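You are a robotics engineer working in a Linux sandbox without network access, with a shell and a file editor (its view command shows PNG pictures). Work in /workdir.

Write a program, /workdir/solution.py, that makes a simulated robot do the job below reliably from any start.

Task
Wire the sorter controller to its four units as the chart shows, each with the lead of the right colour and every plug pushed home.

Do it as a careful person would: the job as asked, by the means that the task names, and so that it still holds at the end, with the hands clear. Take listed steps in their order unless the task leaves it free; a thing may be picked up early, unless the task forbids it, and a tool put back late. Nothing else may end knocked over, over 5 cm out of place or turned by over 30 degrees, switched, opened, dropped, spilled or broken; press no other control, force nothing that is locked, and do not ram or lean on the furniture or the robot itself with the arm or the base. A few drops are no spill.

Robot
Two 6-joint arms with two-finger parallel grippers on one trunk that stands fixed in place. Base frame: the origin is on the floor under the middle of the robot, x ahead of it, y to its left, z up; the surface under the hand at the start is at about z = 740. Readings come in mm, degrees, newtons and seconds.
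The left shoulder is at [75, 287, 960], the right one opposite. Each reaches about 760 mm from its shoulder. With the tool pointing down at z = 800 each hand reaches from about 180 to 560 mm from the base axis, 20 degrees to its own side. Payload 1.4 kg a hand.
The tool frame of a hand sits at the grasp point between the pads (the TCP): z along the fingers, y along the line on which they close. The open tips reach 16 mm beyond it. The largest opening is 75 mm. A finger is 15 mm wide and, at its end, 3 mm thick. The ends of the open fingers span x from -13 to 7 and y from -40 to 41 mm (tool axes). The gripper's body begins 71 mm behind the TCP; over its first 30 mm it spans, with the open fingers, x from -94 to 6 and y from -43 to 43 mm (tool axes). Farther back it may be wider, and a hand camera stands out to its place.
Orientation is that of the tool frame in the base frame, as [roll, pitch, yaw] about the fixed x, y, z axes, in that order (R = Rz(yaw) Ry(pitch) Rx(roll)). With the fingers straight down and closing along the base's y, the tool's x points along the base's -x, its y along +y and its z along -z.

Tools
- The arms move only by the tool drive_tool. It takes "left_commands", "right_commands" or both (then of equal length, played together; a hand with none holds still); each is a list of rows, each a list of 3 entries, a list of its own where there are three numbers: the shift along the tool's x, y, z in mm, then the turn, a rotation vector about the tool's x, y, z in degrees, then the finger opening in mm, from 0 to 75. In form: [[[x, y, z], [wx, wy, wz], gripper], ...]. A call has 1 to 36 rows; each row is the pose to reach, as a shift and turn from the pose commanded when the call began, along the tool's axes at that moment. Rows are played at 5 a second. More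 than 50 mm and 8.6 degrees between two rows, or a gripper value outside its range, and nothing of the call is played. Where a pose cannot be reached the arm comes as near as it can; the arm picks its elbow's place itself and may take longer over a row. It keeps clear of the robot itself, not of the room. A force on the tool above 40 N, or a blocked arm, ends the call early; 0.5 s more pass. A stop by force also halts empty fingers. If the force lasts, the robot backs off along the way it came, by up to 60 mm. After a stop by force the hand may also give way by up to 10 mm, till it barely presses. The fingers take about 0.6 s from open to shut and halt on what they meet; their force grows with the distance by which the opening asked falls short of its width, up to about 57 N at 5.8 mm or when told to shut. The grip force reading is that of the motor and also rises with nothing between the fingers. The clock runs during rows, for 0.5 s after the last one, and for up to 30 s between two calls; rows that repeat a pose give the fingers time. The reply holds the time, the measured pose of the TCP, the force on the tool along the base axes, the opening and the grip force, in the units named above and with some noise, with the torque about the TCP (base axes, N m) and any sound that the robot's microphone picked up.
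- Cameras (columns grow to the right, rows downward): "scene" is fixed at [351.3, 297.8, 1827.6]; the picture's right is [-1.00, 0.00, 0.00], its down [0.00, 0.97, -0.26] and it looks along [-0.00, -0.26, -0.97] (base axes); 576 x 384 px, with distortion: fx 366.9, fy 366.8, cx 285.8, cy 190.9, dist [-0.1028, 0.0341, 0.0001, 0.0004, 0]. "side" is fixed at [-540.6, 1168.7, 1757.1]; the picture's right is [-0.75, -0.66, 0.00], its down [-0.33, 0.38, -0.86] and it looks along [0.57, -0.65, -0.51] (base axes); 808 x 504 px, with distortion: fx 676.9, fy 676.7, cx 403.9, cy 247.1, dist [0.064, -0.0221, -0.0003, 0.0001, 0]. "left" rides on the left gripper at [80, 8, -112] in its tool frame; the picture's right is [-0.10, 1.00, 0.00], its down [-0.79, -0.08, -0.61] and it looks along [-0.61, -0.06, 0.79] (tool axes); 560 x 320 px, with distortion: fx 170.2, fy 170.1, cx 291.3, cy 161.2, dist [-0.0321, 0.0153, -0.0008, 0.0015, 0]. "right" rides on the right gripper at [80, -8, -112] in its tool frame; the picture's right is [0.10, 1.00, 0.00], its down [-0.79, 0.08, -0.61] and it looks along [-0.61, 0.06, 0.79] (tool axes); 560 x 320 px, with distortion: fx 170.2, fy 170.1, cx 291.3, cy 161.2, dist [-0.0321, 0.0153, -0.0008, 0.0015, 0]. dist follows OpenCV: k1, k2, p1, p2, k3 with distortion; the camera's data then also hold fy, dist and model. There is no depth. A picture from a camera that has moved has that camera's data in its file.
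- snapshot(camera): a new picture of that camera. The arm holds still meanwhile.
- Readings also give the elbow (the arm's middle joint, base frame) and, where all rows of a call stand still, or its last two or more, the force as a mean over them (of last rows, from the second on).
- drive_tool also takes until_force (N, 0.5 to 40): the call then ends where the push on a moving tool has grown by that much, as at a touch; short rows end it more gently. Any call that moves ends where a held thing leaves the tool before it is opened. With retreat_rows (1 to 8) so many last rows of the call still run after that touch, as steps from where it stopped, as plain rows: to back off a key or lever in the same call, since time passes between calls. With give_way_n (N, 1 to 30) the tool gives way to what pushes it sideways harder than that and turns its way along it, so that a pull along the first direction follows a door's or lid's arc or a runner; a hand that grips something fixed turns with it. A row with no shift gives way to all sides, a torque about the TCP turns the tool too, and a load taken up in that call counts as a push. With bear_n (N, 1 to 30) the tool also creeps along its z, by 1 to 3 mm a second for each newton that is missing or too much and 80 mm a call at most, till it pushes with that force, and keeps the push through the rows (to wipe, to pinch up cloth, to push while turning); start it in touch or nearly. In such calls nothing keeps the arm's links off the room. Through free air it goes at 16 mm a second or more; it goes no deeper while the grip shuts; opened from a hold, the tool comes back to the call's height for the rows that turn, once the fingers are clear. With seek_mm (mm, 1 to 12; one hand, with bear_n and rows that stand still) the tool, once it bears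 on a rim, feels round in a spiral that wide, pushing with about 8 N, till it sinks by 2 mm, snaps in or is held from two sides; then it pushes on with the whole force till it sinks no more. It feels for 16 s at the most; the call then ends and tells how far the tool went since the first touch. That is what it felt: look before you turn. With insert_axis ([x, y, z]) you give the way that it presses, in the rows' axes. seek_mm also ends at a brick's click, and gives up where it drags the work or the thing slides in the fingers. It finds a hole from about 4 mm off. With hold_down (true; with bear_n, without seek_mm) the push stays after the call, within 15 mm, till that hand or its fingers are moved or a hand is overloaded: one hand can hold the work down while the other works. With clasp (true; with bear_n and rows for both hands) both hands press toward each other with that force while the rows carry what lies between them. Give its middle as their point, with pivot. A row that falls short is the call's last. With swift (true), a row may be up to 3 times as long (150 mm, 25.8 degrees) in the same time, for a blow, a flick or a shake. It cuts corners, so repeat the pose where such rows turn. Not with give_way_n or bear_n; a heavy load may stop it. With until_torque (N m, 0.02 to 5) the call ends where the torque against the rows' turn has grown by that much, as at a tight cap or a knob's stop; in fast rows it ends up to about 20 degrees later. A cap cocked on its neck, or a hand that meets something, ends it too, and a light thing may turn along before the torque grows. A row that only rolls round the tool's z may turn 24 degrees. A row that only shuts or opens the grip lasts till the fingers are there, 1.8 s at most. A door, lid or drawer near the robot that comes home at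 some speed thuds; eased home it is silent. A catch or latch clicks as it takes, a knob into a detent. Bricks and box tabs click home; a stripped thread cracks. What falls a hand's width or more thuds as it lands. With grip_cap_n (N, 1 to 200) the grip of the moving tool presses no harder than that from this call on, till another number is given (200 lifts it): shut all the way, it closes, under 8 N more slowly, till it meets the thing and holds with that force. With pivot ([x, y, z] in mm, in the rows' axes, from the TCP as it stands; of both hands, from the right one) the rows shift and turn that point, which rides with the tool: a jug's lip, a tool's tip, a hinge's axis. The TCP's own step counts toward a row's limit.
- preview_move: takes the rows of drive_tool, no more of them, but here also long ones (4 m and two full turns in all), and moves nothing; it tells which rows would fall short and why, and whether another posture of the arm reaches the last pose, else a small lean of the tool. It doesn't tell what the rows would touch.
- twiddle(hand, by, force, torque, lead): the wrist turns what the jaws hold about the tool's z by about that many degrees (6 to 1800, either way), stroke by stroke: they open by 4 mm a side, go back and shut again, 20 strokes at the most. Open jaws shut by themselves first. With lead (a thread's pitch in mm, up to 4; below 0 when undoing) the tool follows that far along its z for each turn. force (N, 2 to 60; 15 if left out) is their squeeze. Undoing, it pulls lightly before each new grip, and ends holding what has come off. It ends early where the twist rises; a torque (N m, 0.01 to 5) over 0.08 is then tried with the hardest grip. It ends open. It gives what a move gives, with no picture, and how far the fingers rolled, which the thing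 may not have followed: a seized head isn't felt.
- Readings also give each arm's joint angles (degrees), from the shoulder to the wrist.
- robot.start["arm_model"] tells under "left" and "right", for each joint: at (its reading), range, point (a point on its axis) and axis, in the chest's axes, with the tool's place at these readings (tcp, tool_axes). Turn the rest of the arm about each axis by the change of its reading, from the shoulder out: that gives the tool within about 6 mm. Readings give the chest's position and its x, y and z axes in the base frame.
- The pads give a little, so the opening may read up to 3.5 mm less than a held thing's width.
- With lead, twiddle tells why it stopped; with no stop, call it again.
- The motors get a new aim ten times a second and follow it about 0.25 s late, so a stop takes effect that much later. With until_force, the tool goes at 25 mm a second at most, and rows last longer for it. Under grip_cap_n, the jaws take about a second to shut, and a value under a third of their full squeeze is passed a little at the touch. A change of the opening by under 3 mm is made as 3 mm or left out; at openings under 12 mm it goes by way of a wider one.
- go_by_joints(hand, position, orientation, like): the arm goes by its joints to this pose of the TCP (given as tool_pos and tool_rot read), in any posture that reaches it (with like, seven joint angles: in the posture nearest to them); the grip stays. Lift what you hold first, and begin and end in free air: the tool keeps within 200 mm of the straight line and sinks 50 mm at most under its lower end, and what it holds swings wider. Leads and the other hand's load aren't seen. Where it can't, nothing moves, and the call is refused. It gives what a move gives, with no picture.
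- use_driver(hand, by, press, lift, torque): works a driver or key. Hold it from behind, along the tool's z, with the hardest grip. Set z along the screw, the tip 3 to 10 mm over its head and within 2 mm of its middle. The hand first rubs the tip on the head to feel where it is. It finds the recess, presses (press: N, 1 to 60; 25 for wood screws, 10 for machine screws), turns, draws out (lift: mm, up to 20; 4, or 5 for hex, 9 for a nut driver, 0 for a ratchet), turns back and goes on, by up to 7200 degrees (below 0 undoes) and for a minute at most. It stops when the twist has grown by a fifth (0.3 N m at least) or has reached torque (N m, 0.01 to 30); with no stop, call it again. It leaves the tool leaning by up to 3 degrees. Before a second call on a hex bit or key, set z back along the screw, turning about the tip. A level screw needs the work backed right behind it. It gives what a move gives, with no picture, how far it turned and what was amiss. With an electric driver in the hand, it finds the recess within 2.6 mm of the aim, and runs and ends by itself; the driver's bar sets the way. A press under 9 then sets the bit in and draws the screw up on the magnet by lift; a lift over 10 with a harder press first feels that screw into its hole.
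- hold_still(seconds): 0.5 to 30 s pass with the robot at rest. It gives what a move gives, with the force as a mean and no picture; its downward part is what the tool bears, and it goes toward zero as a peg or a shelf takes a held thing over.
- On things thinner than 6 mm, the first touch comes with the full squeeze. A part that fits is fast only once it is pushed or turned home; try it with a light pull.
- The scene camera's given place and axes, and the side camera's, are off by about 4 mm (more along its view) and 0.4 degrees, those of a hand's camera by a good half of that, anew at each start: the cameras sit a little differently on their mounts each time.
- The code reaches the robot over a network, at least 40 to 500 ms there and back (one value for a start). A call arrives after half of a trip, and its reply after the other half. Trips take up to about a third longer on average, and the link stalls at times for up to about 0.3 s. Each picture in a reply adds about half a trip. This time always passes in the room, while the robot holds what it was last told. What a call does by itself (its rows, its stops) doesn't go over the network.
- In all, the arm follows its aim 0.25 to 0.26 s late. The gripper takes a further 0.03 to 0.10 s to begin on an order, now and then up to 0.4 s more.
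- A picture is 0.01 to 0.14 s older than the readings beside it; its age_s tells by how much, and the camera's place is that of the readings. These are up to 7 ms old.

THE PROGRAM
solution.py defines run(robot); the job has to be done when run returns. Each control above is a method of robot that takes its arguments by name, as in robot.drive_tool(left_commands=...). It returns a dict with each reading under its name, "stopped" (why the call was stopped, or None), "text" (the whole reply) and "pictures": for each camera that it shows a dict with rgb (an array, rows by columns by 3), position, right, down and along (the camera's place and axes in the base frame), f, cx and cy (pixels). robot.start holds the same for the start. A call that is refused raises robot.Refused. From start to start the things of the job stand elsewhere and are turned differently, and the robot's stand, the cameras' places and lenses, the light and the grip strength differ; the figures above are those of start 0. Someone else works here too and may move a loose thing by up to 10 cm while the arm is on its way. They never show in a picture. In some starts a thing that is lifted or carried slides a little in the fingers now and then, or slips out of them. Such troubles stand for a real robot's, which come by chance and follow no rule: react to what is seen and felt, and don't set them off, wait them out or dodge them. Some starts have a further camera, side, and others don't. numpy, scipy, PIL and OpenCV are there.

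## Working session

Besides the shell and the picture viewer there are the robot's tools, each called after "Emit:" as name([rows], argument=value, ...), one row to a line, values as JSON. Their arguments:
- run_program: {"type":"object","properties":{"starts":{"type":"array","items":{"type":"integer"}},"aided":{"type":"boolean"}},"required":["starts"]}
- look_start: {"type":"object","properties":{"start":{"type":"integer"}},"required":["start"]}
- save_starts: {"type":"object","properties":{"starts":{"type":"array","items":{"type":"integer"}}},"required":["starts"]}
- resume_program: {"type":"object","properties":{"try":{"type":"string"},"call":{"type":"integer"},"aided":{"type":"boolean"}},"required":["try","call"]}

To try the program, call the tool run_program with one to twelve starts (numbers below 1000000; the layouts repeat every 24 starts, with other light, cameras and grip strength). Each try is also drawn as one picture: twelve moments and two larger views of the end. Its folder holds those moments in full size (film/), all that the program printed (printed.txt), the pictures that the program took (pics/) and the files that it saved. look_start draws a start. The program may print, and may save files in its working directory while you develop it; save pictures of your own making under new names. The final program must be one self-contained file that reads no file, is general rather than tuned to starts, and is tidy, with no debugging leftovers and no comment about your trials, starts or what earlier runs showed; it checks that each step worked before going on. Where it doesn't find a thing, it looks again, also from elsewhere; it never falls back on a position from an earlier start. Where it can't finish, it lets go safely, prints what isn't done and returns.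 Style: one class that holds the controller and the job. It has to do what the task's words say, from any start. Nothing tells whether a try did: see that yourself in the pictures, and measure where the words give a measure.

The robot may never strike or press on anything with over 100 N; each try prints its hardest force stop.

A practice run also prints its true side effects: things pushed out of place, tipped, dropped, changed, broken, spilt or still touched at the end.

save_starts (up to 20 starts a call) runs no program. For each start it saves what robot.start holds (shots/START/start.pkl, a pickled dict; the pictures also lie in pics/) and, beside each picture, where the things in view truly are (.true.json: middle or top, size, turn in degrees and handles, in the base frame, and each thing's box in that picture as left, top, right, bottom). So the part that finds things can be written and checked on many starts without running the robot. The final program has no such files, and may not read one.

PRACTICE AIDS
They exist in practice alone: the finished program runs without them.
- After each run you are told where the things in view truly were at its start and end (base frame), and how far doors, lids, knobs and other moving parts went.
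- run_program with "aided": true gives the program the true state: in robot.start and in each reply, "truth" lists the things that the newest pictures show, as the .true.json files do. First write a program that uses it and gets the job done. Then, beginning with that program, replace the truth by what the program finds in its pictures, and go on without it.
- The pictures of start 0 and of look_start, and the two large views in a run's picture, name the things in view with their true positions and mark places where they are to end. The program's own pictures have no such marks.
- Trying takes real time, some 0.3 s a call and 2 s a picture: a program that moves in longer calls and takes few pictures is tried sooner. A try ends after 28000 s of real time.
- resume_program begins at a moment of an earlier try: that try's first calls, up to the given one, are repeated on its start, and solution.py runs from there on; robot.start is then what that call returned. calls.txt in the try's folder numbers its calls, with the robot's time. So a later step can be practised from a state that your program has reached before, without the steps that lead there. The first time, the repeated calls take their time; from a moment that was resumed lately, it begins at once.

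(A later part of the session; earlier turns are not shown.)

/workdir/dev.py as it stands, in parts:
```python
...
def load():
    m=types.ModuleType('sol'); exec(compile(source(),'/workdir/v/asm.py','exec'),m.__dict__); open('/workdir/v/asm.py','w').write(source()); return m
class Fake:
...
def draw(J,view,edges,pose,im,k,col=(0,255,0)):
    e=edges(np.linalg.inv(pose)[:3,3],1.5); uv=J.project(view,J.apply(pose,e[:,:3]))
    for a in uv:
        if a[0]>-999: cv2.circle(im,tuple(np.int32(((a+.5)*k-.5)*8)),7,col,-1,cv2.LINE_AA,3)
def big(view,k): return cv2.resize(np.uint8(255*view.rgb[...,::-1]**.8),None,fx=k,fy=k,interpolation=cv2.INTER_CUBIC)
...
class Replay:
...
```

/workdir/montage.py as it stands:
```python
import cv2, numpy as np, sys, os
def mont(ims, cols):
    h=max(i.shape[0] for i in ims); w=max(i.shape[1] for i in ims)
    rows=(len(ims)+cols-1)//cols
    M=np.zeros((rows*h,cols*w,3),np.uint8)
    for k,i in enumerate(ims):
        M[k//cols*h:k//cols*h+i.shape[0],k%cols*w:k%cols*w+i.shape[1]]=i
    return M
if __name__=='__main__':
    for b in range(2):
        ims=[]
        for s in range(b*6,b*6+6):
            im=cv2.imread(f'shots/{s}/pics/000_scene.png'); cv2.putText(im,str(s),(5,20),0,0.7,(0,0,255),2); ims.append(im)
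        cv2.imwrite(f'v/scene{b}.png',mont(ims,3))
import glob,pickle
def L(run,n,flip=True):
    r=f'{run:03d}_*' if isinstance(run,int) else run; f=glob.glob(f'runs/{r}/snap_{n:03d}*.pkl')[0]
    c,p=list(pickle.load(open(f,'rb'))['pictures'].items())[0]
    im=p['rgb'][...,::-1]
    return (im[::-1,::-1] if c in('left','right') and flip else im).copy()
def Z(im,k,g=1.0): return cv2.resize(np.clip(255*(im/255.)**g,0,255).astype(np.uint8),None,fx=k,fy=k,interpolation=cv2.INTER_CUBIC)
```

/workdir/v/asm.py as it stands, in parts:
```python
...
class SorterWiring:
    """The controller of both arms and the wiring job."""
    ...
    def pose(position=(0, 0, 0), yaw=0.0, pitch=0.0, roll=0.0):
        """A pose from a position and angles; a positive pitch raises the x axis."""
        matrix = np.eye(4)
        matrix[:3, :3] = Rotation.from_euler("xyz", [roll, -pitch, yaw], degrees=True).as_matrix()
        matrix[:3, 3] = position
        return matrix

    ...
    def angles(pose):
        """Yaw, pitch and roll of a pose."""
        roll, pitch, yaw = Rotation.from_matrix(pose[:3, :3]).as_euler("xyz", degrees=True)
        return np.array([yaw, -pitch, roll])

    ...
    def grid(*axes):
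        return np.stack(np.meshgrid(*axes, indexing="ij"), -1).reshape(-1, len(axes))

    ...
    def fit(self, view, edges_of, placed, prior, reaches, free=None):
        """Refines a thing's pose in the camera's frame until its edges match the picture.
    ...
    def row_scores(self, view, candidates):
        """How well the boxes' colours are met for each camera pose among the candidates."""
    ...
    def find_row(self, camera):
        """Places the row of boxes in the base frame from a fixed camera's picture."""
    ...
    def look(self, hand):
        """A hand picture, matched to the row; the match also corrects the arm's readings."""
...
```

Emit:
run_program(starts=[0,1,2,3,4,5,6,7,8,9,10,11])

```text
start 0: the program ran to its end; ended at 25 s after 15 calls; force stops 0; side effects: none; picture: runs/007_start0/film.png
truly, at the start (base frame, mm): yellow lead middle [353.0, 197.0, 743.0]; yellow plug middle [455.0, 386.0, 747.0], turned -94.0 degrees; yellow plug middle [429.0, -3.0, 747.0], turned -94.0 degrees; red lead middle [392.0, 200.0, 743.0]; red plug middle [458.0, 343.0, 747.0], turned -91.0 degrees; red plug middle [451.0, 53.0, 747.0], turned -91.0 degrees; white lead middle [414.0, -306.0, 743.0]; white plug middle [458.0, -80.0, 747.0], turned -78.0 degrees; white plug middle [538.0, -462.0, 747.0], turned -78.0 degrees; blue lead middle [430.0, -294.0, 743.0]; blue plug middle [530.0, -171.0, 747.0], turned -105.0 degrees; blue plug middle [454.0, -451.0, 747.0], turned -105.0 degrees
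truly, at the end (base frame, mm): yellow lead middle [353.0, 197.0, 743.0]; yellow plug middle [455.0, 386.0, 747.0], turned -94.0 degrees; yellow plug middle [429.0, -3.0, 747.0], turned -94.0 degrees; red lead middle [392.0, 200.0, 743.0]; red plug middle [458.0, 343.0, 747.0], turned -91.0 degrees; red plug middle [451.0, 53.0, 747.0], turned -91.0 degrees; white lead middle [414.0, -306.0, 743.0]; white plug middle [458.0, -80.0, 747.0], turned -78.0 degrees; white plug middle [538.0, -462.0, 747.0], turned -78.0 degrees; blue lead middle [430.0, -294.0, 743.0]; blue plug middle [454.0, -451.0, 747.0], turned -105.0 degrees; sorting cup middle [493.0, -585.0, 762.0], turned -90.0 degrees; bearing ball middle [397.0, -663.0, 761.0], turned -90.0 degrees; bearing ball middle [439.0, -663.0, 761.0], turned -90.0 degrees; bearing ball middle [397.0, -705.0, 761.0], turned -90.0 degrees; scrap tray middle [558.0, 530.0, 755.0], turned -90.0 degrees

start 1: the program ran to its end; ended at 21 s after 15 calls; force stops 0; side effects: none; picture: runs/007_start1/film.png
truly, at the start (base frame, mm): yellow lead middle [309.0, 313.0, 716.0]; yellow plug middle [405.0, 492.0, 749.0], turned -95.0 degrees; yellow plug middle [371.0, 103.0, 750.0], turned -112.0 degrees; red lead middle [442.0, 374.0, 743.0]; red plug middle [548.0, 491.0, 747.0], turned -109.0 degrees; red plug middle [454.0, 217.0, 747.0], turned -109.0 degrees; white lead middle [463.0, -142.0, 743.0]; white plug middle [510.0, 67.0, 747.0], turned -79.0 degrees; white plug middle [587.0, -316.0, 747.0], turned -79.0 degrees; blue lead middle [510.0, -148.0, 743.0]; blue plug middle [502.0, 14.0, 747.0], turned -63.0 degrees; blue plug middle [635.0, -243.0, 747.0], turned -63.0 degrees
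truly, at the end (base frame, mm): yellow lead middle [309.0, 313.0, 716.0]; yellow plug middle [405.0, 492.0, 749.0], turned -95.0 degrees; yellow plug middle [371.0, 103.0, 750.0], turned -112.0 degrees; red lead middle [442.0, 374.0, 743.0]; red plug middle [548.0, 491.0, 747.0], turned -109.0 degrees; red plug middle [454.0, 217.0, 747.0], turned -109.0 degrees; white lead middle [463.0, -142.0, 743.0]; white plug middle [510.0, 67.0, 747.0], turned -79.0 degrees; white plug middle [587.0, -316.0, 747.0], turned -79.0 degrees; blue lead middle [510.0, -148.0, 743.0]; blue plug middle [502.0, 14.0, 747.0], turned -63.0 degrees; blue plug middle [635.0, -243.0, 747.0], turned -63.0 degrees; sorting cup middle [543.0, -435.0, 762.0], turned -90.0 degrees; bearing ball middle [447.0, -513.0, 761.0], turned -90.0 degrees; bearing ball middle [489.0, -513.0, 761.0], turned -90.0 degrees; scrap tray middle [608.0, 680.0, 755.0], turned -90.0 degrees

start 2: the program ran to its end; ended at 21 s after 15 calls; force stops 0; side effects: none; picture: runs/007_start2/film.png
truly, at the start (base frame, mm): yellow lead middle [332.0, 160.0, 743.0]; yellow plug middle [441.0, 344.0, 747.0], turned -96.0 degrees; yellow plug middle [400.0, -44.0, 747.0], turned -96.0 degrees; red lead middle [387.0, 143.0, 743.0]; red plug middle [447.0, 289.0, 747.0], turned -89.0 degrees; red plug middle [452.0, -1.0, 747.0], turned -89.0 degrees; white lead middle [304.0, -298.0, 713.0]; white plug middle [404.0, -121.0, 749.0], turned -97.0 degrees; white plug middle [355.0, -509.0, 752.0], turned -115.0 degrees; blue lead middle [394.0, -271.0, 743.0]; blue plug middle [498.0, -151.0, 747.0], turned -107.0 degrees; blue plug middle [413.0, -429.0, 747.0], turned -107.0 degrees
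truly, at the end (base frame, mm): yellow lead middle [332.0, 160.0, 743.0]; yellow plug middle [441.0, 344.0, 747.0], turned -96.0 degrees; yellow plug middle [400.0, -44.0, 747.0], turned -96.0 degrees; red lead middle [387.0, 143.0, 743.0]; red plug middle [447.0, 289.0, 747.0], turned -89.0 degrees; red plug middle [452.0, -1.0, 747.0], turned -89.0 degrees; white lead middle [304.0, -298.0, 713.0]; white plug middle [404.0, -121.0, 749.0], turned -97.0 degrees; white plug middle [355.0, -509.0, 752.0], turned -115.0 degrees; blue lead middle [394.0, -271.0, 743.0]; blue plug middle [498.0, -151.0, 747.0], turned -107.0 degrees; blue plug middle [413.0, -429.0, 747.0], turned -107.0 degrees; sorting cup middle [543.0, -635.0, 762.0], turned -90.0 degrees; bearing ball middle [447.0, -713.0, 761.0], turned -90.0 degrees; bearing ball middle [489.0, -713.0, 761.0], turned -90.0 degrees; bearing ball middle [447.0, -755.0, 761.0], turned -90.0 degrees

start 3: the program ran to its end; ended at 28 s after 15 calls; force stops 0; side effects: none; picture: runs/007_start3/film.png
truly, at the start (base frame, mm): yellow lead middle [304.0, 209.0, 743.0]; yellow plug middle [349.0, 418.0, 747.0], turned -78.0 degrees; yellow plug middle [433.0, 37.0, 747.0], turned -78.0 degrees; red lead middle [355.0, 263.0, 743.0]; red plug middle [424.0, 405.0, 747.0], turned -93.0 degrees; red plug middle [411.0, 115.0, 747.0], turned -92.0 degrees; white lead middle [248.0, -222.0, 707.0]; white plug middle [294.0, -14.0, 755.0], turned -67.0 degrees; white plug middle [346.0, -398.0, 749.0], turned -83.0 degrees; blue lead middle [317.0, -152.0, 743.0]; blue plug middle [417.0, -29.0, 747.0], turned -105.0 degrees; blue plug middle [341.0, -309.0, 747.0], turned -105.0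 degrees
truly, at the end (base frame, mm): yellow lead middle [304.0, 209.0, 743.0]; yellow plug middle [349.0, 418.0, 747.0], turned -78.0 degrees; yellow plug middle [433.0, 37.0, 747.0], turned -78.0 degrees; red lead middle [355.0, 263.0, 743.0]; red plug middle [424.0, 405.0, 747.0], turned -93.0 degrees; red plug middle [411.0, 115.0, 747.0], turned -92.0 degrees; white lead middle [248.0, -222.0, 707.0]; white plug middle [294.0, -14.0, 755.0], turned -67.0 degrees; white plug middle [346.0, -398.0, 749.0], turned -83.0 degrees; blue lead middle [317.0, -152.0, 743.0]; blue plug middle [417.0, -29.0, 747.0], turned -105.0 degrees; blue plug middle [341.0, -309.0, 747.0], turned -105.0 degrees; sorting cup middle [493.0, -535.0, 762.0], turned -90.0 degrees; bearing ball middle [397.0, -613.0, 761.0], turned -90.0 degrees; bearing ball middle [439.0, -613.0, 761.0], turned -90.0 degrees; bearing ball middle [397.0, -655.0, 761.0], turned -90.0 degrees

start 4: the program ran to its end; ended at 25 s after 15 calls; force stops 0; side effects: none; picture: runs/007_start4/film.png
truly, at the start (base frame, mm): yellow lead middle [381.0, 174.0, 743.0]; yellow plug middle [494.0, 357.0, 747.0], turned -98.0 degrees; yellow plug middle [425.0, -31.0, 747.0], turned -98.0 degrees; red lead middle [331.0, 134.0, 744.0]; red plug middle [340.0, 292.0, 747.0], turned -70.0 degrees; red plug middle [437.0, 17.0, 747.0], turned -71.0 degrees; white lead middle [263.0, -258.0, 728.0]; white plug middle [379.0, -80.0, 747.0], turned -96.0 degrees; white plug middle [318.0, -466.0, 749.0], turned -104.0 degrees; blue lead middle [387.0, -294.0, 743.0]; blue plug middle [417.0, -138.0, 747.0], turned -77.0 degrees; blue plug middle [483.0, -420.0, 747.0], turned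 -77.0 degrees
truly, at the end (base frame, mm): yellow lead middle [381.0, 174.0, 743.0]; yellow plug middle [494.0, 357.0, 747.0], turned -98.0 degrees; yellow plug middle [425.0, -31.0, 747.0], turned -98.0 degrees; red lead middle [331.0, 134.0, 744.0]; red plug middle [340.0, 292.0, 747.0], turned -70.0 degrees; red plug middle [437.0, 17.0, 747.0], turned -71.0 degrees; white lead middle [263.0, -258.0, 728.0]; white plug middle [379.0, -80.0, 747.0], turned -96.0 degrees; white plug middle [318.0, -466.0, 749.0], turned -104.0 degrees; blue lead middle [387.0, -294.0, 743.0]; blue plug middle [417.0, -138.0, 747.0], turned -77.0 degrees; blue plug middle [483.0, -420.0, 747.0], turned -77.0 degrees; sorting cup middle [493.0, -585.0, 762.0], turned -90.0 degrees; bearing ball middle [397.0, -663.0, 761.0], turned -90.0 degrees; bearing ball middle [439.0, -663.0, 761.0], turned -90.0 degrees; bearing ball middle [397.0, -705.0, 761.0], turned -90.0 degrees

start 5: the program ran to its end; ended at 26 s after 15 calls; force stops 0; side effects: none; picture: runs/007_start5/film.png
truly, at the start (base frame, mm): yellow lead middle [457.0, 245.0, 743.0]; yellow plug middle [589.0, 415.0, 747.0], turned -103.0 degrees; yellow plug middle [498.0, 43.0, 747.0], turned -97.0 degrees; red lead middle [408.0, 224.0, 744.0]; red plug middle [416.0, 380.0, 747.0], turned -72.0 degrees; red plug middle [513.0, 101.0, 747.0], turned -76.0 degrees; white lead middle [314.0, -193.0, 727.0]; white plug middle [396.0, 2.0, 748.0], turned -87.0 degrees; white plug middle [400.0, -387.0, 747.0], turned -92.0 degrees; blue lead middle [519.0, -259.0, 743.0]; blue plug middle [602.0, -125.0, 747.0], turned -99.0 degrees; blue plug middle [564.0, -412.0, 747.0], turned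 -98.0 degrees
truly, at the end (base frame, mm): yellow lead middle [457.0, 245.0, 743.0]; yellow plug middle [589.0, 415.0, 747.0], turned -103.0 degrees; yellow plug middle [498.0, 43.0, 747.0], turned -97.0 degrees; red lead middle [408.0, 224.0, 744.0]; red plug middle [416.0, 380.0, 747.0], turned -72.0 degrees; red plug middle [513.0, 101.0, 747.0], turned -76.0 degrees; white lead middle [314.0, -193.0, 727.0]; white plug middle [396.0, 2.0, 748.0], turned -87.0 degrees; white plug middle [400.0, -387.0, 747.0], turned -92.0 degrees; blue lead middle [519.0, -259.0, 743.0]; blue plug middle [602.0, -125.0, 747.0], turned -99.0 degrees; blue plug middle [564.0, -412.0, 747.0], turned -98.0 degrees; sorting cup middle [543.0, -535.0, 762.0], turned -90.0 degrees; bearing ball middle [447.0, -613.0, 761.0], turned -90.0 degrees; bearing ball middle [489.0, -613.0, 761.0], turned -90.0 degrees; scrap tray middle [608.0, 580.0, 755.0], turned -90.0 degrees

start 6: the program ran to its end; ended at 22 s after 15 calls; force stops 0; side effects: none; picture: runs/007_start6/film.png
truly, at the start (base frame, mm): yellow lead middle [382.0, 256.0, 744.0]; yellow plug middle [441.0, 459.0, 747.0], turned -84.0 degrees; yellow plug middle [493.0, 78.0, 747.0], turned -80.0 degrees; red lead middle [386.0, 250.0, 744.0]; red plug middle [447.0, 382.0, 747.0], turned -100.0 degrees; red plug middle [465.0, 120.0, 747.0], turned -79.0 degrees; white lead middle [315.0, -177.0, 729.0]; white plug middle [389.0, 21.0, 748.0], turned -85.0 degrees; white plug middle [410.0, -367.0, 747.0], turned -89.0 degrees; blue lead middle [408.0, -162.0, 743.0]; blue plug middle [495.0, -29.0, 747.0], turned -99.0 degrees; blue plug middle [448.0, -315.0, 747.0], turned -99.0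 degrees; bearing ball middle [447.0, -563.0, 761.0], turned -90.0 degrees; bearing ball middle [447.0, -605.0, 761.0], turned -90.0 degrees; bearing ball middle [489.0, -563.0, 761.0], turned -90.0 degrees; ball rest middle [468.0, -605.0, 747.0], turned -90.0 degrees
truly, at the end (base frame, mm): yellow lead middle [382.0, 256.0, 744.0]; yellow plug middle [441.0, 459.0, 747.0], turned -84.0 degrees; yellow plug middle [493.0, 78.0, 747.0], turned -80.0 degrees; red lead middle [386.0, 250.0, 744.0]; red plug middle [447.0, 382.0, 747.0], turned -100.0 degrees; red plug middle [465.0, 120.0, 747.0], turned -79.0 degrees; white lead middle [315.0, -177.0, 729.0]; white plug middle [389.0, 21.0, 748.0], turned -85.0 degrees; white plug middle [410.0, -367.0, 747.0], turned -89.0 degrees; blue lead middle [408.0, -162.0, 743.0]; blue plug middle [495.0, -29.0, 747.0], turned -99.0 degrees; blue plug middle [448.0, -315.0, 747.0], turned -99.0 degrees; sorting cup middle [543.0, -485.0, 762.0], turned -90.0 degrees; bearing ball middle [447.0, -563.0, 761.0], turned -90.0 degrees; bearing ball middle [489.0, -563.0, 761.0], turned -90.0 degrees; bearing ball middle [447.0, -605.0, 761.0], turned -90.0 degrees

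start 7: the program ran to its end; ended at 25 s after 15 calls; force stops 0; side effects: none; picture: runs/007_start7/film.png
truly, at the start (base frame, mm): yellow lead middle [379.0, 231.0, 744.0]; yellow plug middle [496.0, 415.0, 747.0], turned -99.0 degrees; yellow plug middle [432.0, 30.0, 747.0], turned -99.0 degrees; red lead middle [357.0, 239.0, 743.0]; red plug middle [391.0, 393.0, 747.0], turned -79.0 degrees; red plug middle [446.0, 108.0, 747.0], turned -79.0 degrees; white lead middle [293.0, -195.0, 743.0]; white plug middle [412.0, -17.0, 747.0], turned -100.0 degrees; white plug middle [346.0, -402.0, 747.0], turned -100.0 degrees; blue lead middle [407.0, -260.0, 743.0]; blue plug middle [430.0, -103.0, 747.0], turned -74.0 degrees; blue plug middle [509.0, -382.0, 747.0], turned -74.0 degrees
truly, at the end (base frame, mm): yellow lead middle [379.0, 231.0, 744.0]; yellow plug middle [496.0, 415.0, 747.0], turned -99.0 degrees; yellow plug middle [432.0, 30.0, 747.0], turned -99.0 degrees; red lead middle [357.0, 239.0, 743.0]; red plug middle [391.0, 393.0, 747.0], turned -79.0 degrees; red plug middle [446.0, 108.0, 747.0], turned -79.0 degrees; white lead middle [293.0, -195.0, 743.0]; white plug middle [412.0, -17.0, 747.0], turned -100.0 degrees; white plug middle [346.0, -402.0, 747.0], turned -100.0 degrees; blue lead middle [407.0, -260.0, 743.0]; blue plug middle [430.0, -103.0, 747.0], turned -74.0 degrees; blue plug middle [509.0, -382.0, 747.0], turned -74.0 degrees; sorting cup middle [493.0, -535.0, 762.0], turned -90.0 degrees; bearing ball middle [397.0, -613.0, 761.0], turned -90.0 degrees; bearing ball middle [439.0, -613.0, 761.0], turned -90.0 degrees; bearing ball middle [397.0, -655.0, 761.0], turned -90.0 degrees

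start 8: the program ran to its end; ended at 21 s after 15 calls; force stops 0; side effects: none; picture: runs/007_start8/film.png
truly, at the start (base frame, mm): yellow lead middle [281.0, 267.0, 743.0]; yellow plug middle [377.0, 459.0, 747.0], turned -92.0 degrees; yellow plug middle [363.0, 69.0, 747.0], turned -92.0 degrees; red lead middle [443.0, 324.0, 743.0]; red plug middle [546.0, 444.0, 747.0], turned -107.0 degrees; red plug middle [459.0, 167.0, 747.0], turned -107.0 degrees; white lead middle [366.0, -167.0, 743.0]; white plug middle [456.0, 27.0, 747.0], turned -91.0 degrees; white plug middle [450.0, -363.0, 747.0], turned -91.0 degrees; blue lead middle [346.0, -54.0, 748.0]; blue plug middle [435.0, 77.0, 747.0], turned -102.0 degrees; blue plug middle [376.0, -207.0, 747.0], turned -102.0 degrees
truly, at the end (base frame, mm): yellow lead middle [281.0, 267.0, 743.0]; yellow plug middle [377.0, 459.0, 747.0], turned -92.0 degrees; yellow plug middle [363.0, 69.0, 747.0], turned -92.0 degrees; red lead middle [443.0, 324.0, 743.0]; red plug middle [546.0, 444.0, 747.0], turned -107.0 degrees; red plug middle [459.0, 167.0, 747.0], turned -107.0 degrees; white lead middle [366.0, -167.0, 743.0]; white plug middle [456.0, 27.0, 747.0], turned -91.0 degrees; white plug middle [450.0, -363.0, 747.0], turned -91.0 degrees; blue lead middle [346.0, -54.0, 748.0]; blue plug middle [435.0, 77.0, 747.0], turned -102.0 degrees; blue plug middle [376.0, -207.0, 747.0], turned -102.0 degrees; sorting cup middle [493.0, -485.0, 762.0], turned -90.0 degrees; bearing ball middle [397.0, -563.0, 761.0], turned -90.0 degrees; bearing ball middle [439.0, -563.0, 761.0], turned -90.0 degrees; bearing ball middle [397.0, -605.0, 761.0], turned -90.0 degrees

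start 9: the program ran to its end; ended at 26 s after 15 calls; force stops 0; side effects: none; picture: runs/007_start9/film.png
truly, at the start (base frame, mm): yellow lead middle [267.0, 246.0, 736.0]; yellow plug middle [391.0, 420.0, 747.0], turned -101.0 degrees; yellow plug middle [316.0, 36.0, 748.0], turned -102.0 degrees; red lead middle [379.0, 222.0, 743.0]; red plug middle [416.0, 375.0, 747.0], turned -80.0 degrees; red plug middle [465.0, 89.0, 747.0], turned -80.0 degrees; white lead middle [354.0, -214.0, 743.0]; white plug middle [429.0, -8.0, 747.0], turned -85.0 degrees; white plug middle [463.0, -396.0, 747.0], turned -85.0 degrees; blue lead middle [269.0, -158.0, 742.0]; blue plug middle [312.0, -6.0, 747.0], turned -82.0 degrees; blue plug middle [354.0, -293.0, 747.0], turned -82.0 degrees
truly, at the end (base frame, mm): yellow lead middle [267.0, 246.0, 736.0]; yellow plug middle [391.0, 420.0, 747.0], turned -101.0 degrees; yellow plug middle [316.0, 36.0, 748.0], turned -102.0 degrees; red lead middle [379.0, 222.0, 743.0]; red plug middle [416.0, 375.0, 747.0], turned -80.0 degrees; red plug middle [465.0, 89.0, 747.0], turned -80.0 degrees; white lead middle [354.0, -214.0, 743.0]; white plug middle [429.0, -8.0, 747.0], turned -85.0 degrees; white plug middle [463.0, -396.0, 747.0], turned -85.0 degrees; blue lead middle [269.0, -158.0, 742.0]; blue plug middle [312.0, -6.0, 747.0], turned -82.0 degrees; blue plug middle [354.0, -293.0, 747.0], turned -82.0 degrees; sorting cup middle [493.0, -535.0, 762.0], turned -90.0 degrees; bearing ball middle [397.0, -613.0, 761.0], turned -90.0 degrees; bearing ball middle [439.0, -613.0, 761.0], turned -90.0 degrees; bearing ball middle [397.0, -655.0, 761.0], turned -90.0 degrees

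start 10: the program ran to its end; ended at 24 s after 15 calls; force stops 0; side effects: none; picture: runs/007_start10/film.png
truly, at the start (base frame, mm): yellow lead middle [331.0, 230.0, 744.0]; yellow plug middle [404.0, 431.0, 747.0], turned -85.0 degrees; yellow plug middle [435.0, 43.0, 747.0], turned -87.0 degrees; red lead middle [330.0, 236.0, 744.0]; red plug middle [407.0, 376.0, 747.0], turned -94.0 degrees; red plug middle [376.0, 84.0, 748.0], turned -97.0 degrees; white lead middle [399.0, -204.0, 743.0]; white plug middle [450.0, 4.0, 747.0], turned -80.0 degrees; white plug middle [520.0, -380.0, 747.0], turned -80.0 degrees; blue lead middle [369.0, -274.0, 744.0]; blue plug middle [436.0, -131.0, 747.0], turned -92.0 degrees; blue plug middle [431.0, -420.0, 747.0], turned -91.0 degrees
truly, at the end (base frame, mm): yellow lead middle [331.0, 230.0, 744.0]; yellow plug middle [404.0, 431.0, 747.0], turned -85.0 degrees; yellow plug middle [435.0, 43.0, 747.0], turned -87.0 degrees; red lead middle [330.0, 236.0, 744.0]; red plug middle [407.0, 376.0, 747.0], turned -94.0 degrees; red plug middle [376.0, 84.0, 748.0], turned -97.0 degrees; white lead middle [399.0, -204.0, 743.0]; white plug middle [450.0, 4.0, 747.0], turned -80.0 degrees; white plug middle [520.0, -380.0, 747.0], turned -80.0 degrees; blue lead middle [369.0, -274.0, 744.0]; blue plug middle [436.0, -131.0, 747.0], turned -92.0 degrees; blue plug middle [431.0, -420.0, 747.0], turned -91.0 degrees; sorting cup middle [493.0, -535.0, 762.0], turned -90.0 degrees; bearing ball middle [397.0, -613.0, 761.0], turned -90.0 degrees; bearing ball middle [439.0, -613.0, 761.0], turned -90.0 degrees; bearing ball middle [397.0, -655.0, 761.0], turned -90.0 degrees

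start 11: the program ran to its end; ended at 22 s after 15 calls; force stops 0; side effects: none; picture: runs/007_start11/film.png
truly, at the start (base frame, mm): yellow lead middle [408.0, 293.0, 743.0]; yellow plug middle [548.0, 458.0, 747.0], turned -105.0 degrees; yellow plug middle [437.0, 84.0, 747.0], turned -103.0 degrees; red lead middle [313.0, 262.0, 743.0]; red plug middle [356.0, 413.0, 747.0], turned -82.0 degrees; red plug middle [396.0, 129.0, 747.0], turned -80.0 degrees; white lead middle [313.0, -185.0, 745.0]; white plug middle [392.0, -6.0, 747.0], turned -99.0 degrees; white plug middle [401.0, -366.0, 747.0], turned -80.0 degrees; blue lead middle [304.0, -95.0, 744.0]; blue plug middle [343.0, 48.0, 747.0], turned -89.0 degrees; blue plug middle [399.0, -206.0, 747.0], turned -66.0 degrees
truly, at the end (base frame, mm): yellow lead middle [408.0, 293.0, 743.0]; yellow plug middle [548.0, 458.0, 747.0], turned -105.0 degrees; yellow plug middle [437.0, 84.0, 747.0], turned -103.0 degrees; red lead middle [313.0, 262.0, 743.0]; red plug middle [356.0, 413.0, 747.0], turned -82.0 degrees; red plug middle [396.0, 129.0, 747.0], turned -80.0 degrees; white lead middle [313.0, -185.0, 745.0]; white plug middle [392.0, -6.0, 747.0], turned -99.0 degrees; white plug middle [401.0, -366.0, 747.0], turned -80.0 degrees; blue lead middle [304.0, -95.0, 744.0]; blue plug middle [343.0, 48.0, 747.0], turned -89.0 degrees; blue plug middle [399.0, -206.0, 747.0], turned -66.0 degrees; sorting cup middle [493.0, -485.0, 762.0], turned -90.0 degrees; bearing ball middle [397.0, -563.0, 761.0], turned -90.0 degrees; bearing ball middle [439.0, -563.0, 761.0], turned -90.0 degrees; bearing ball middle [397.0, -605.0, 761.0], turned -90.0 degrees
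```

```bash
cd /workdir && cat runs/007_start*/log.txt | awk '{print $2,$3,$NF}' | paste -sd' ' | fold -w 200; cat > t_col.py <<'E'
from dev import *
from montage import mont
import sys
m=load()
def views(s,run='007'):
    r=Replay(f'{run}_start{s}'); J=m.SorterWiring(r); out=[]
    f=Fake(r.start); J.robot=f
    for name,kw,o in r.rec[1:]:
        if name=='snapshot':
            f.next=o
            if kw['camera']=='scene': J.row,_=J.find_row('scene')
            else: out.append((kw['camera'],J.look(kw['camera'])))
        else: J.reading=o
    return J,out
def cmap(v):
    c=v.colours; im=c['white'][...,None]*(1,1,1)+c['red'][...,None]*(0,0,1)+c['yellow'][...,None]*(0,1,1)+c['blue'][...,None]*(1,.3,0)
    return np.uint8(np.clip(im,0,1)*255*v.free[...,None]+(1-v.free[...,None])*40)
if __name__=='__main__':
    ims=[]
    for s in range(12):
        J,V=views(s); v=V[3][1]
        ims+=[big(v,1)[:230][::-1,::-1],cmap(v)[:230][::-1,::-1]]
    cv2.imwrite('v/a.png',mont(ims,4))
E
python3 t_col.py
```

```text
True 0.94 None True 0.94 None True 0.91 None True 0.65 None True 0.98 None True 0.95 None False 0.44 None True 0.95 None True 0.91 None True 0.64 None True 0.95 None True 0.95 None True 0.93 None True
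 0.9 None True 0.89 None True 0.93 None True 0.94 None True 0.93 None True 0.87 None True 0.85 None True 0.85 None True 0.96 None True 0.94 None True 0.97 None True 0.92 None True 0.95 None True 0.88 
None True 0.98 None True 0.97 None True 0.96 None True 0.97 None True 0.96 None True 0.95 None True 0.95 None True 0.96 None True 0.94 None False 0.43 None True 0.85 None True 0.87 None True 0.95 None
 True 0.97 None True 0.98 None True 0.9 None True 0.88 None True 0.91 None True 0.96 None True 0.96 None True 0.95 None True 0.62 None True 0.96 None True 0.88 None True 0.97 None True 0.97 None True 
0.95 None True 0.87 None True 0.86 None True 0.86 None True 0.96 None True 0.93 None True 0.94 None True 0.97 None True 0.96 None True 0.91 None True 0.96 None True 0.96 None True 0.97 None True 0.96 
None True 0.97 None True 0.94 None True 0.9 None True 0.9 None True 0.94 None
```

View /workdir/v/a.png

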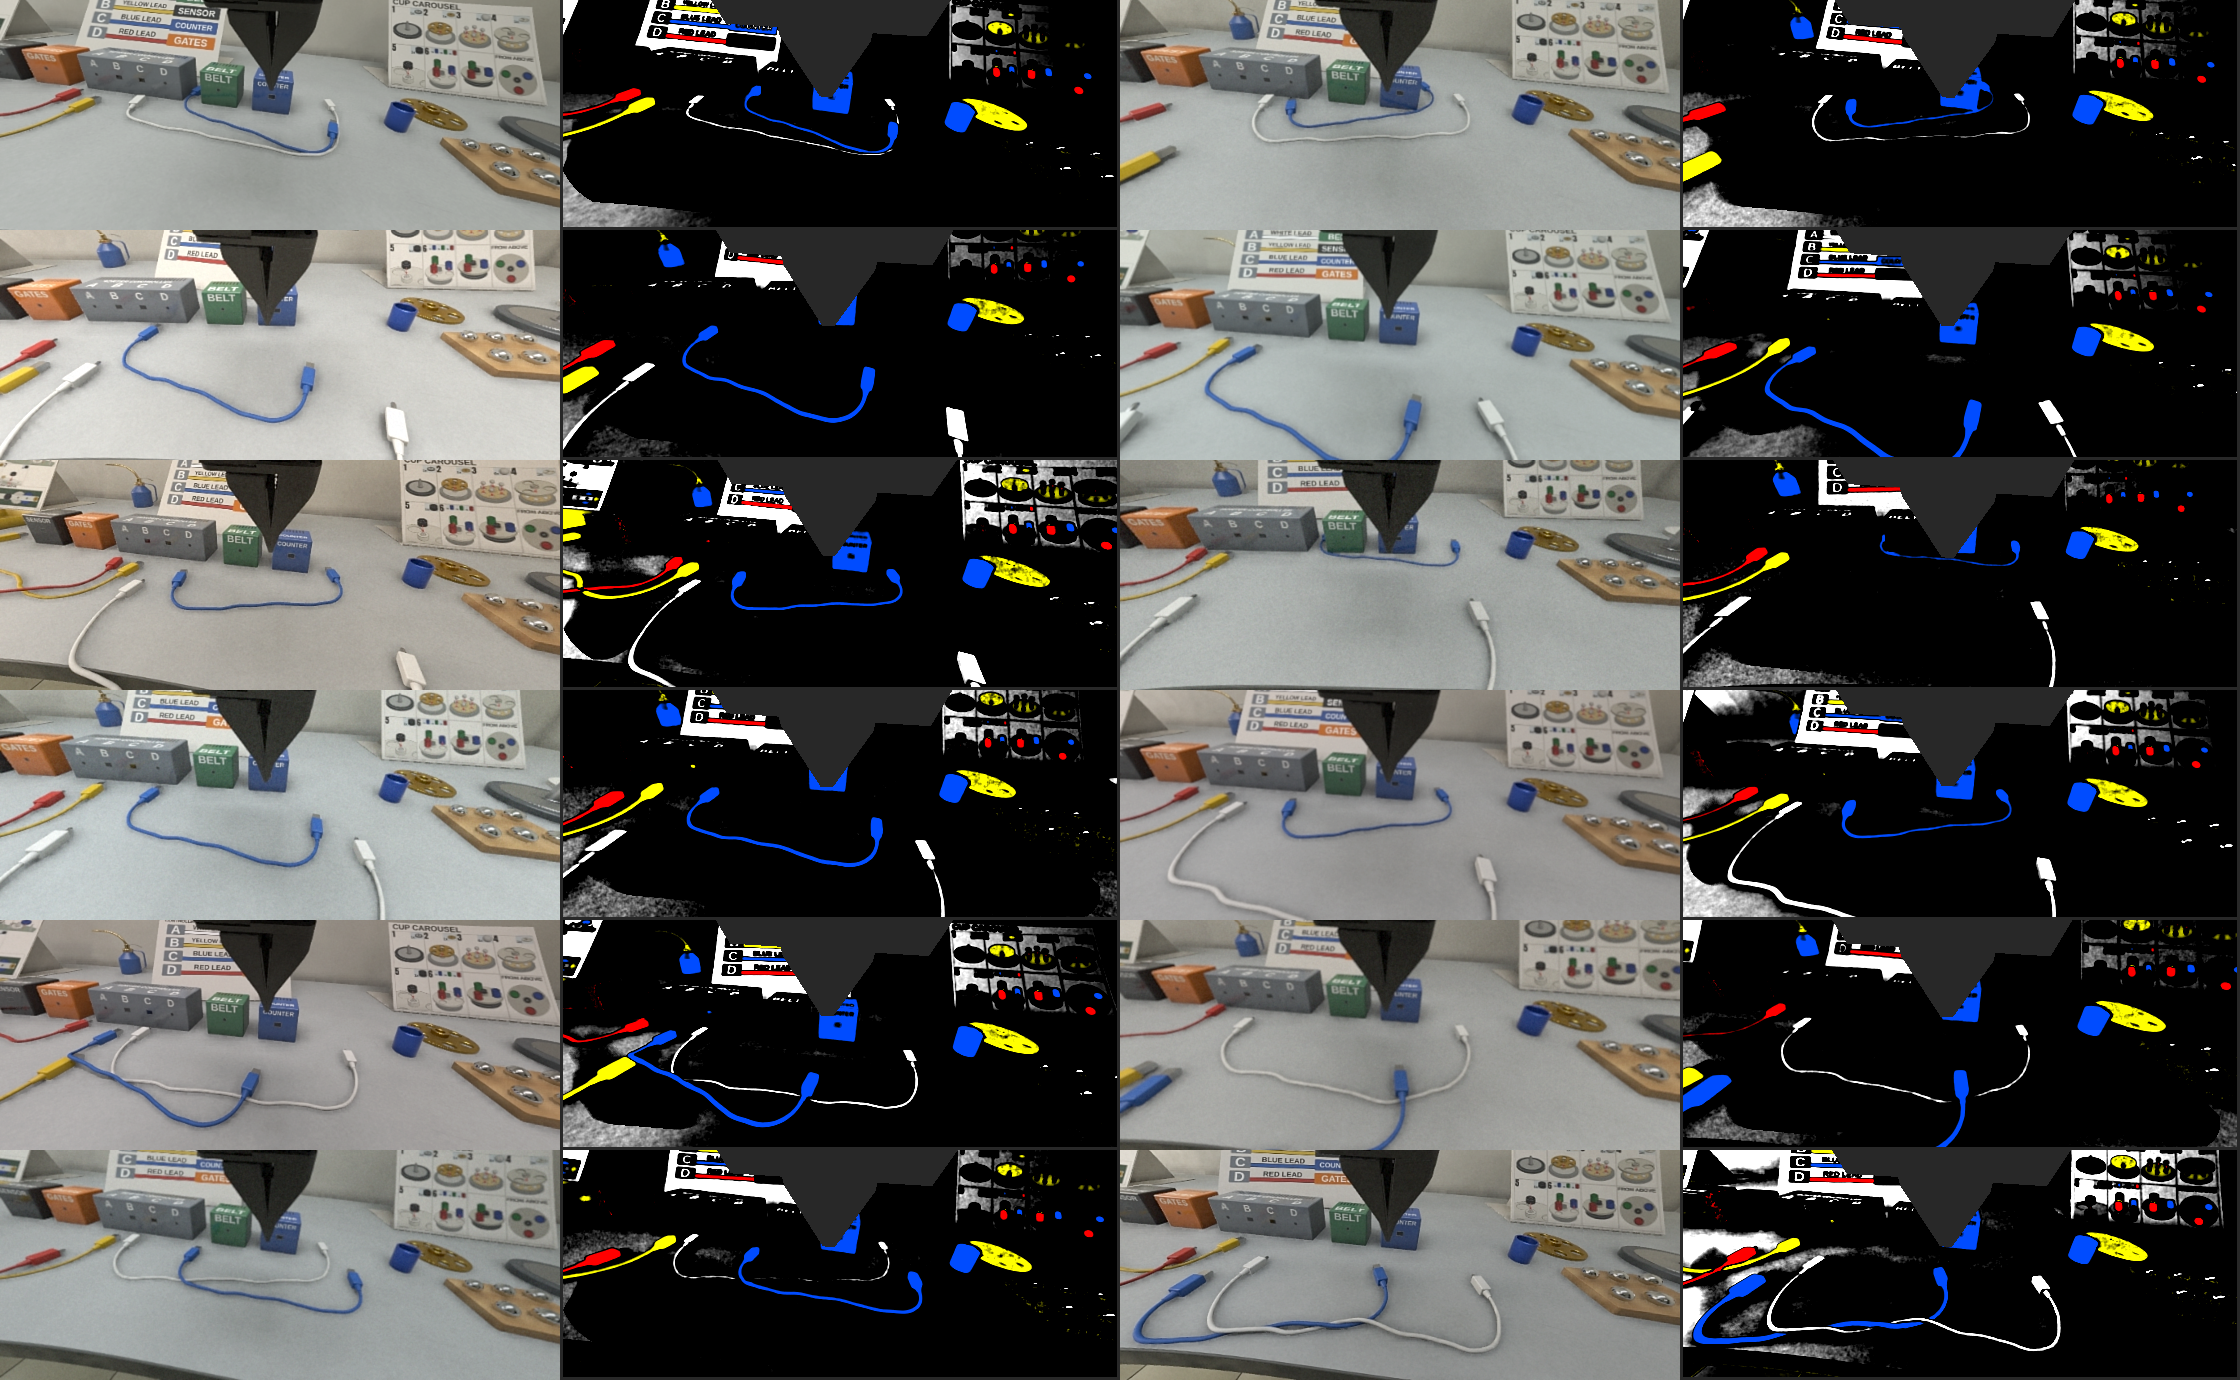

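```bash
cd /workdir && cat > t_bad.py <<'E'
from t_col import *
ims=[]
for s,k in((0,3),(1,0),(1,3),(6,0),(8,0),(4,0)):
    J,V=views(s); v=V[k][1]; im=big(v,2); draw(J,v,J.row_edges,v.match.pose,im,2); ims.append(im[:480][::-1,::-1]); print(s,k,v.match.agree,J.row[:3,3],J.angles(J.row))
cv2.imwrite('v/a.png',cv2.resize(mont(ims,2),None,fx=.75,fy=.75,interpolation=cv2.INTER_AREA))
E
python3 t_bad.py
```

```text
0 3 0.651174168297456 [491.56 -52.57 740.  ] [0.4 0.  0. ]
1 0 0.44093339815264954 [538.85 114.39 740.  ] [0.08 0.   0.  ]
1 3 0.6441532258064515 [538.85 114.39 740.  ] [0.08 0.   0.  ]
6 0 0.6243926141885325 [539.7   45.44 740.  ] [-0.5  0.  -0. ]
8 0 0.966297786720322 [487.29  48.12 740.  ] [ 0.3 -0.  -0. ]
4 0 0.4327202323330106 [472.51 -28.79 740.  ] [0.1 0.  0. ]
```

View /workdir/v/a.png

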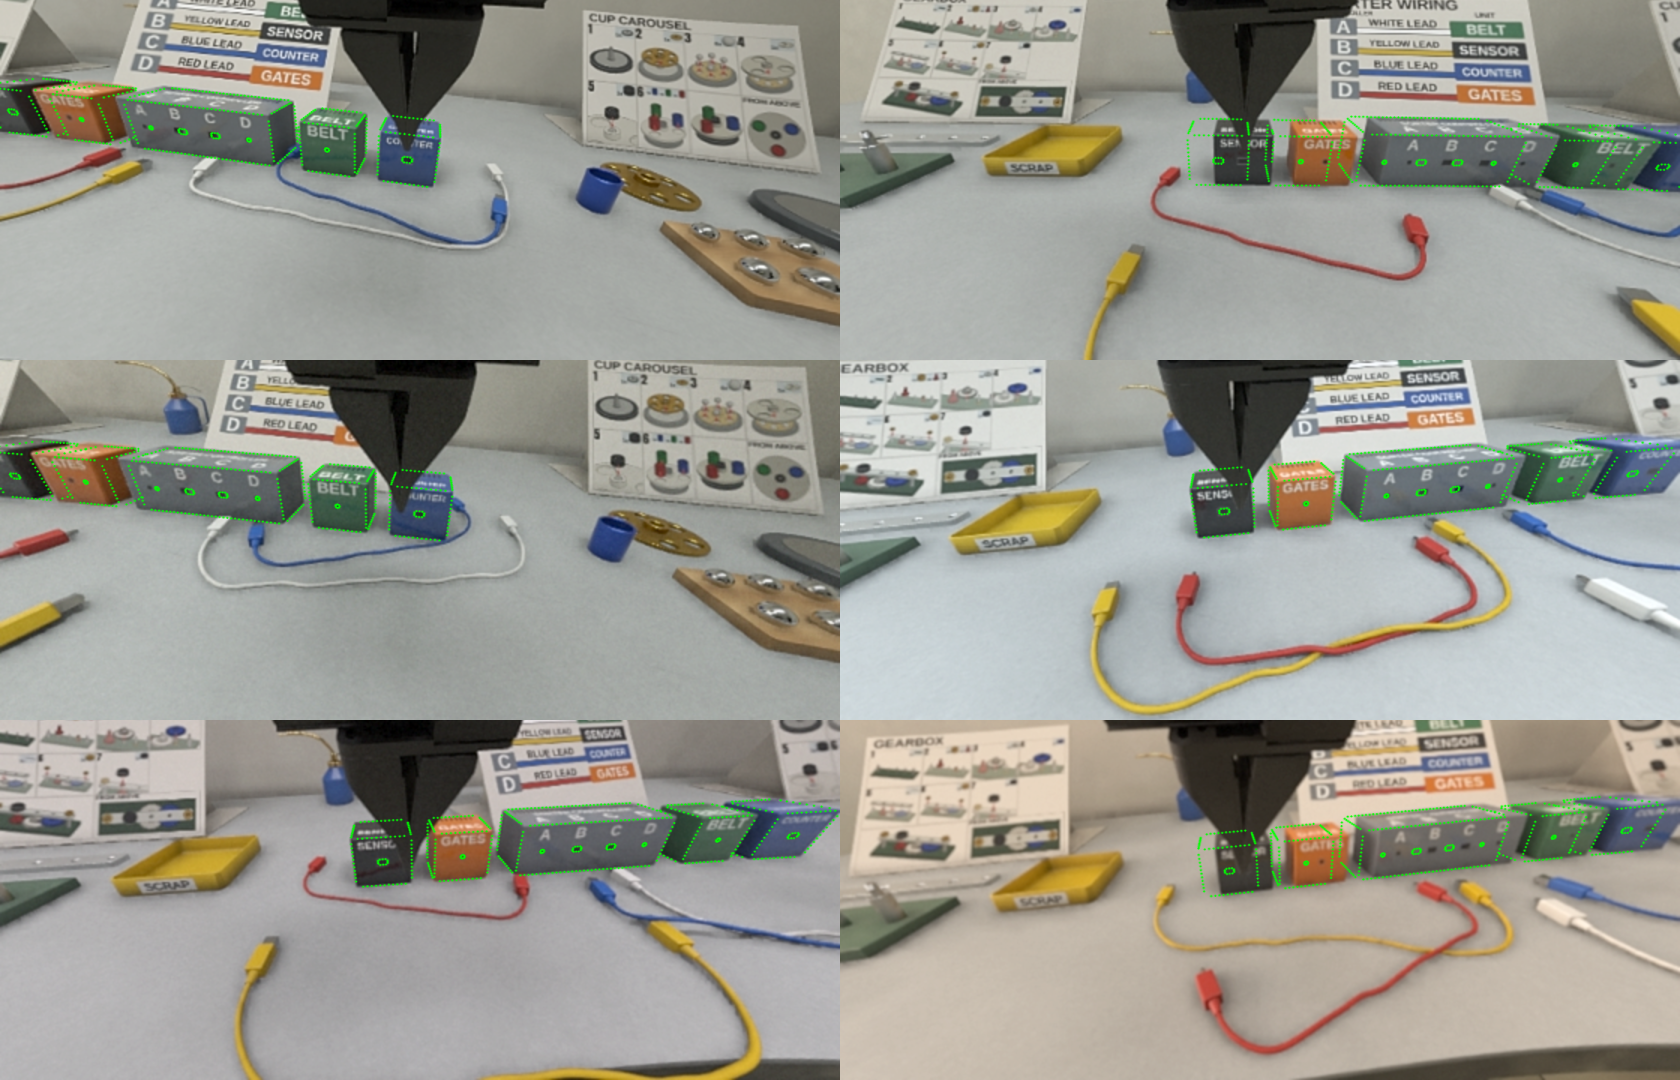

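```bash
cd /workdir && cat > t_bad.py <<'E'
from t_col import *
import types
C=m.SorterWiring
def search_row(self, view, guess, tcp, prior):
    wrist = (guess[:3, 3] + tcp) / 2 + (0, 0, 60)
    turns = self.grid(*[np.arange(-8, 8.1, 1.0)] * 3)
    candidates = [self.pose(wrist, *turn) @ self.pose(-wrist) @ guess for turn in turns]
    sc=self.row_scores(view, candidates)
    swing = np.c_[np.eye(3), np.cross(wrist, np.eye(3))].T
    loose = prior + swing @ swing.T * 0.03 ** 2 + np.diag([0, 0, 0, 5, 5, 5]) ** 2
    fs=[]
    for i in np.argsort(-sc)[:6]:
        f=self.fit(view, self.row_edges, np.linalg.inv(candidates[i]), loose, (8, 6, 4, 3, 2, 1.5)); fs.append(f)
        print('   ',turns[i],round(sc[i],2),round(f.agree,2), self.angles(np.linalg.inv(f.pose)@np.linalg.inv(guess)),np.linalg.inv(f.pose)[:3,3]-guess[:3,3])
    return fs[0]
C.search_row=search_row
for s in (1,4,0):
    print(s); J,V=views(s)
E
python3 t_bad.py
```

```text
1
    [ 4.  1. -5.] 1.37 0.44 [ 3.87  1.22 -4.46] [  6.08 -20.32  -1.24]
    [ 6.  2. -4.] 1.37 0.95 [ 5.17  1.69 -3.75] [ 2.31  2.54 -1.86]
    [ 7.  2. -4.] 1.36 0.95 [ 5.17  1.7  -3.75] [ 2.29  2.52 -1.88]
    [ 7.  0. -5.] 1.36 0.95 [ 5.16  1.63 -3.75] [ 2.52  2.56 -1.57]
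    [ 6.  4. -3.] 1.35 0.95 [ 5.17  1.75 -3.76] [ 2.16  2.56 -2.23]
    [ 5.  1. -5.] 1.35 0.64 [ 3.81  1.1  -4.6 ] [ 7.18 12.4  -1.48]
    [ 5.  4. -4.] 1.88 0.95 [ 4.88  0.96 -4.26] [ 3.26  2.54 -2.3 ]
    [ 4.  4. -3.] 1.86 0.95 [ 4.87  0.94 -4.26] [ 3.33  2.57 -2.18]
    [ 6.  2. -5.] 1.84 0.95 [ 4.87  0.89 -4.25] [ 3.45  2.56 -1.9 ]
    [ 5.  3. -4.] 1.84 0.95 [ 4.88  0.92 -4.25] [ 3.35  2.54 -2.04]
    [ 4.  5. -3.] 1.83 0.95 [ 4.88  0.99 -4.26] [ 3.18  2.52 -2.45]
    [ 4.  2. -5.] 1.82 0.54 [ 2.66  1.61 -5.78] [-6.23 18.09 -2.1 ]
4
    [ 0. -1.  0.] 1.42 0.42 [0.29 0.83 1.35] [-12.93  -2.28   0.51]
    [ 2.  0. -1.] 1.42 0.89 [1.01 1.12 1.79] [-15.6   14.5    0.26]
    [0. 3. 2.] 1.41 0.89 [1.04 1.35 1.81] [-16.41  14.22  -0.96]
    [0. 1. 1.] 1.41 0.89 [1.05 1.25 1.81] [-16.15  14.22  -0.37]
    [1. 1. 1.] 1.4 0.89 [1.04 1.25 1.81] [-16.14  14.25  -0.4 ]
    [1. 2. 0.] 1.4 0.37 [-0.42  0.93 -0.51] [  6.79  12.74 -15.48]
    [0. 4. 2.] 1.58 0.85 [0.42 2.19 1.65] [-12.36  16.95  -2.38]
    [2. 4. 0.] 1.58 0.2 [2.68 4.   0.36] [-6.59 -6.75  0.13]
    [ 1.  3. -1.] 1.58 0.33 [-1.05  2.46 -0.37] [  6.74  18.94 -15.74]
    [1. 2. 1.] 1.58 0.86 [0.42 2.09 1.65] [-12.1   17.01  -1.78]
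    [1. 4. 0.] 1.57 0.2 [-1.91  3.13  1.  ] [14.76 14.14 -1.68]
    [-1.  3.  2.] 1.57 0.86 [0.42 2.13 1.65] [-12.19  17.01  -2.04]
    [ 2. -2.  4.] 1.84 0.95 [ 1.97  1.7  -0.11] [-10.78  13.44   4.19]
    [ 2. -3.  5.] 1.83 0.95 [ 1.97  1.66 -0.11] [-10.64  13.4    4.42]
    [ 3. -1.  4.] 1.82 0.95 [ 1.97  1.73 -0.11] [-10.84  13.41   3.99]
    [ 3. -2.  4.] 1.82 0.95 [ 1.97  1.7  -0.11] [-10.76  13.42   4.18]
    [ 3. -2.  5.] 1.81 0.63 [4.46 1.4  1.51] [-3.83 -5.74  2.5 ]
    [ 2. -2.  5.] 1.81 0.95 [ 1.97  1.69 -0.11] [-10.74  13.41   4.21]
0
    [ 2.  1. -1.] 1.84 0.94 [ 2.32 -1.94 -1.39] [ 4.41 -7.84  1.86]
    [ 2. -1. -2.] 1.82 0.94 [ 2.32 -2.02 -1.39] [ 4.65 -7.78  2.25]
    [ 1.  1. -1.] 1.81 0.94 [ 2.32 -1.95 -1.39] [ 4.46 -7.8   1.91]
    [ 3. -3. -3.] 1.8 0.94 [ 2.32 -2.08 -1.39] [ 4.82 -7.79  2.62]
    [ 2. -2. -2.] 1.78 0.94 [ 2.32 -2.06 -1.39] [ 4.76 -7.81  2.52]
    [ 2.  0. -1.] 1.78 0.94 [ 2.32 -1.98 -1.39] [ 4.51 -7.83  2.06]
```

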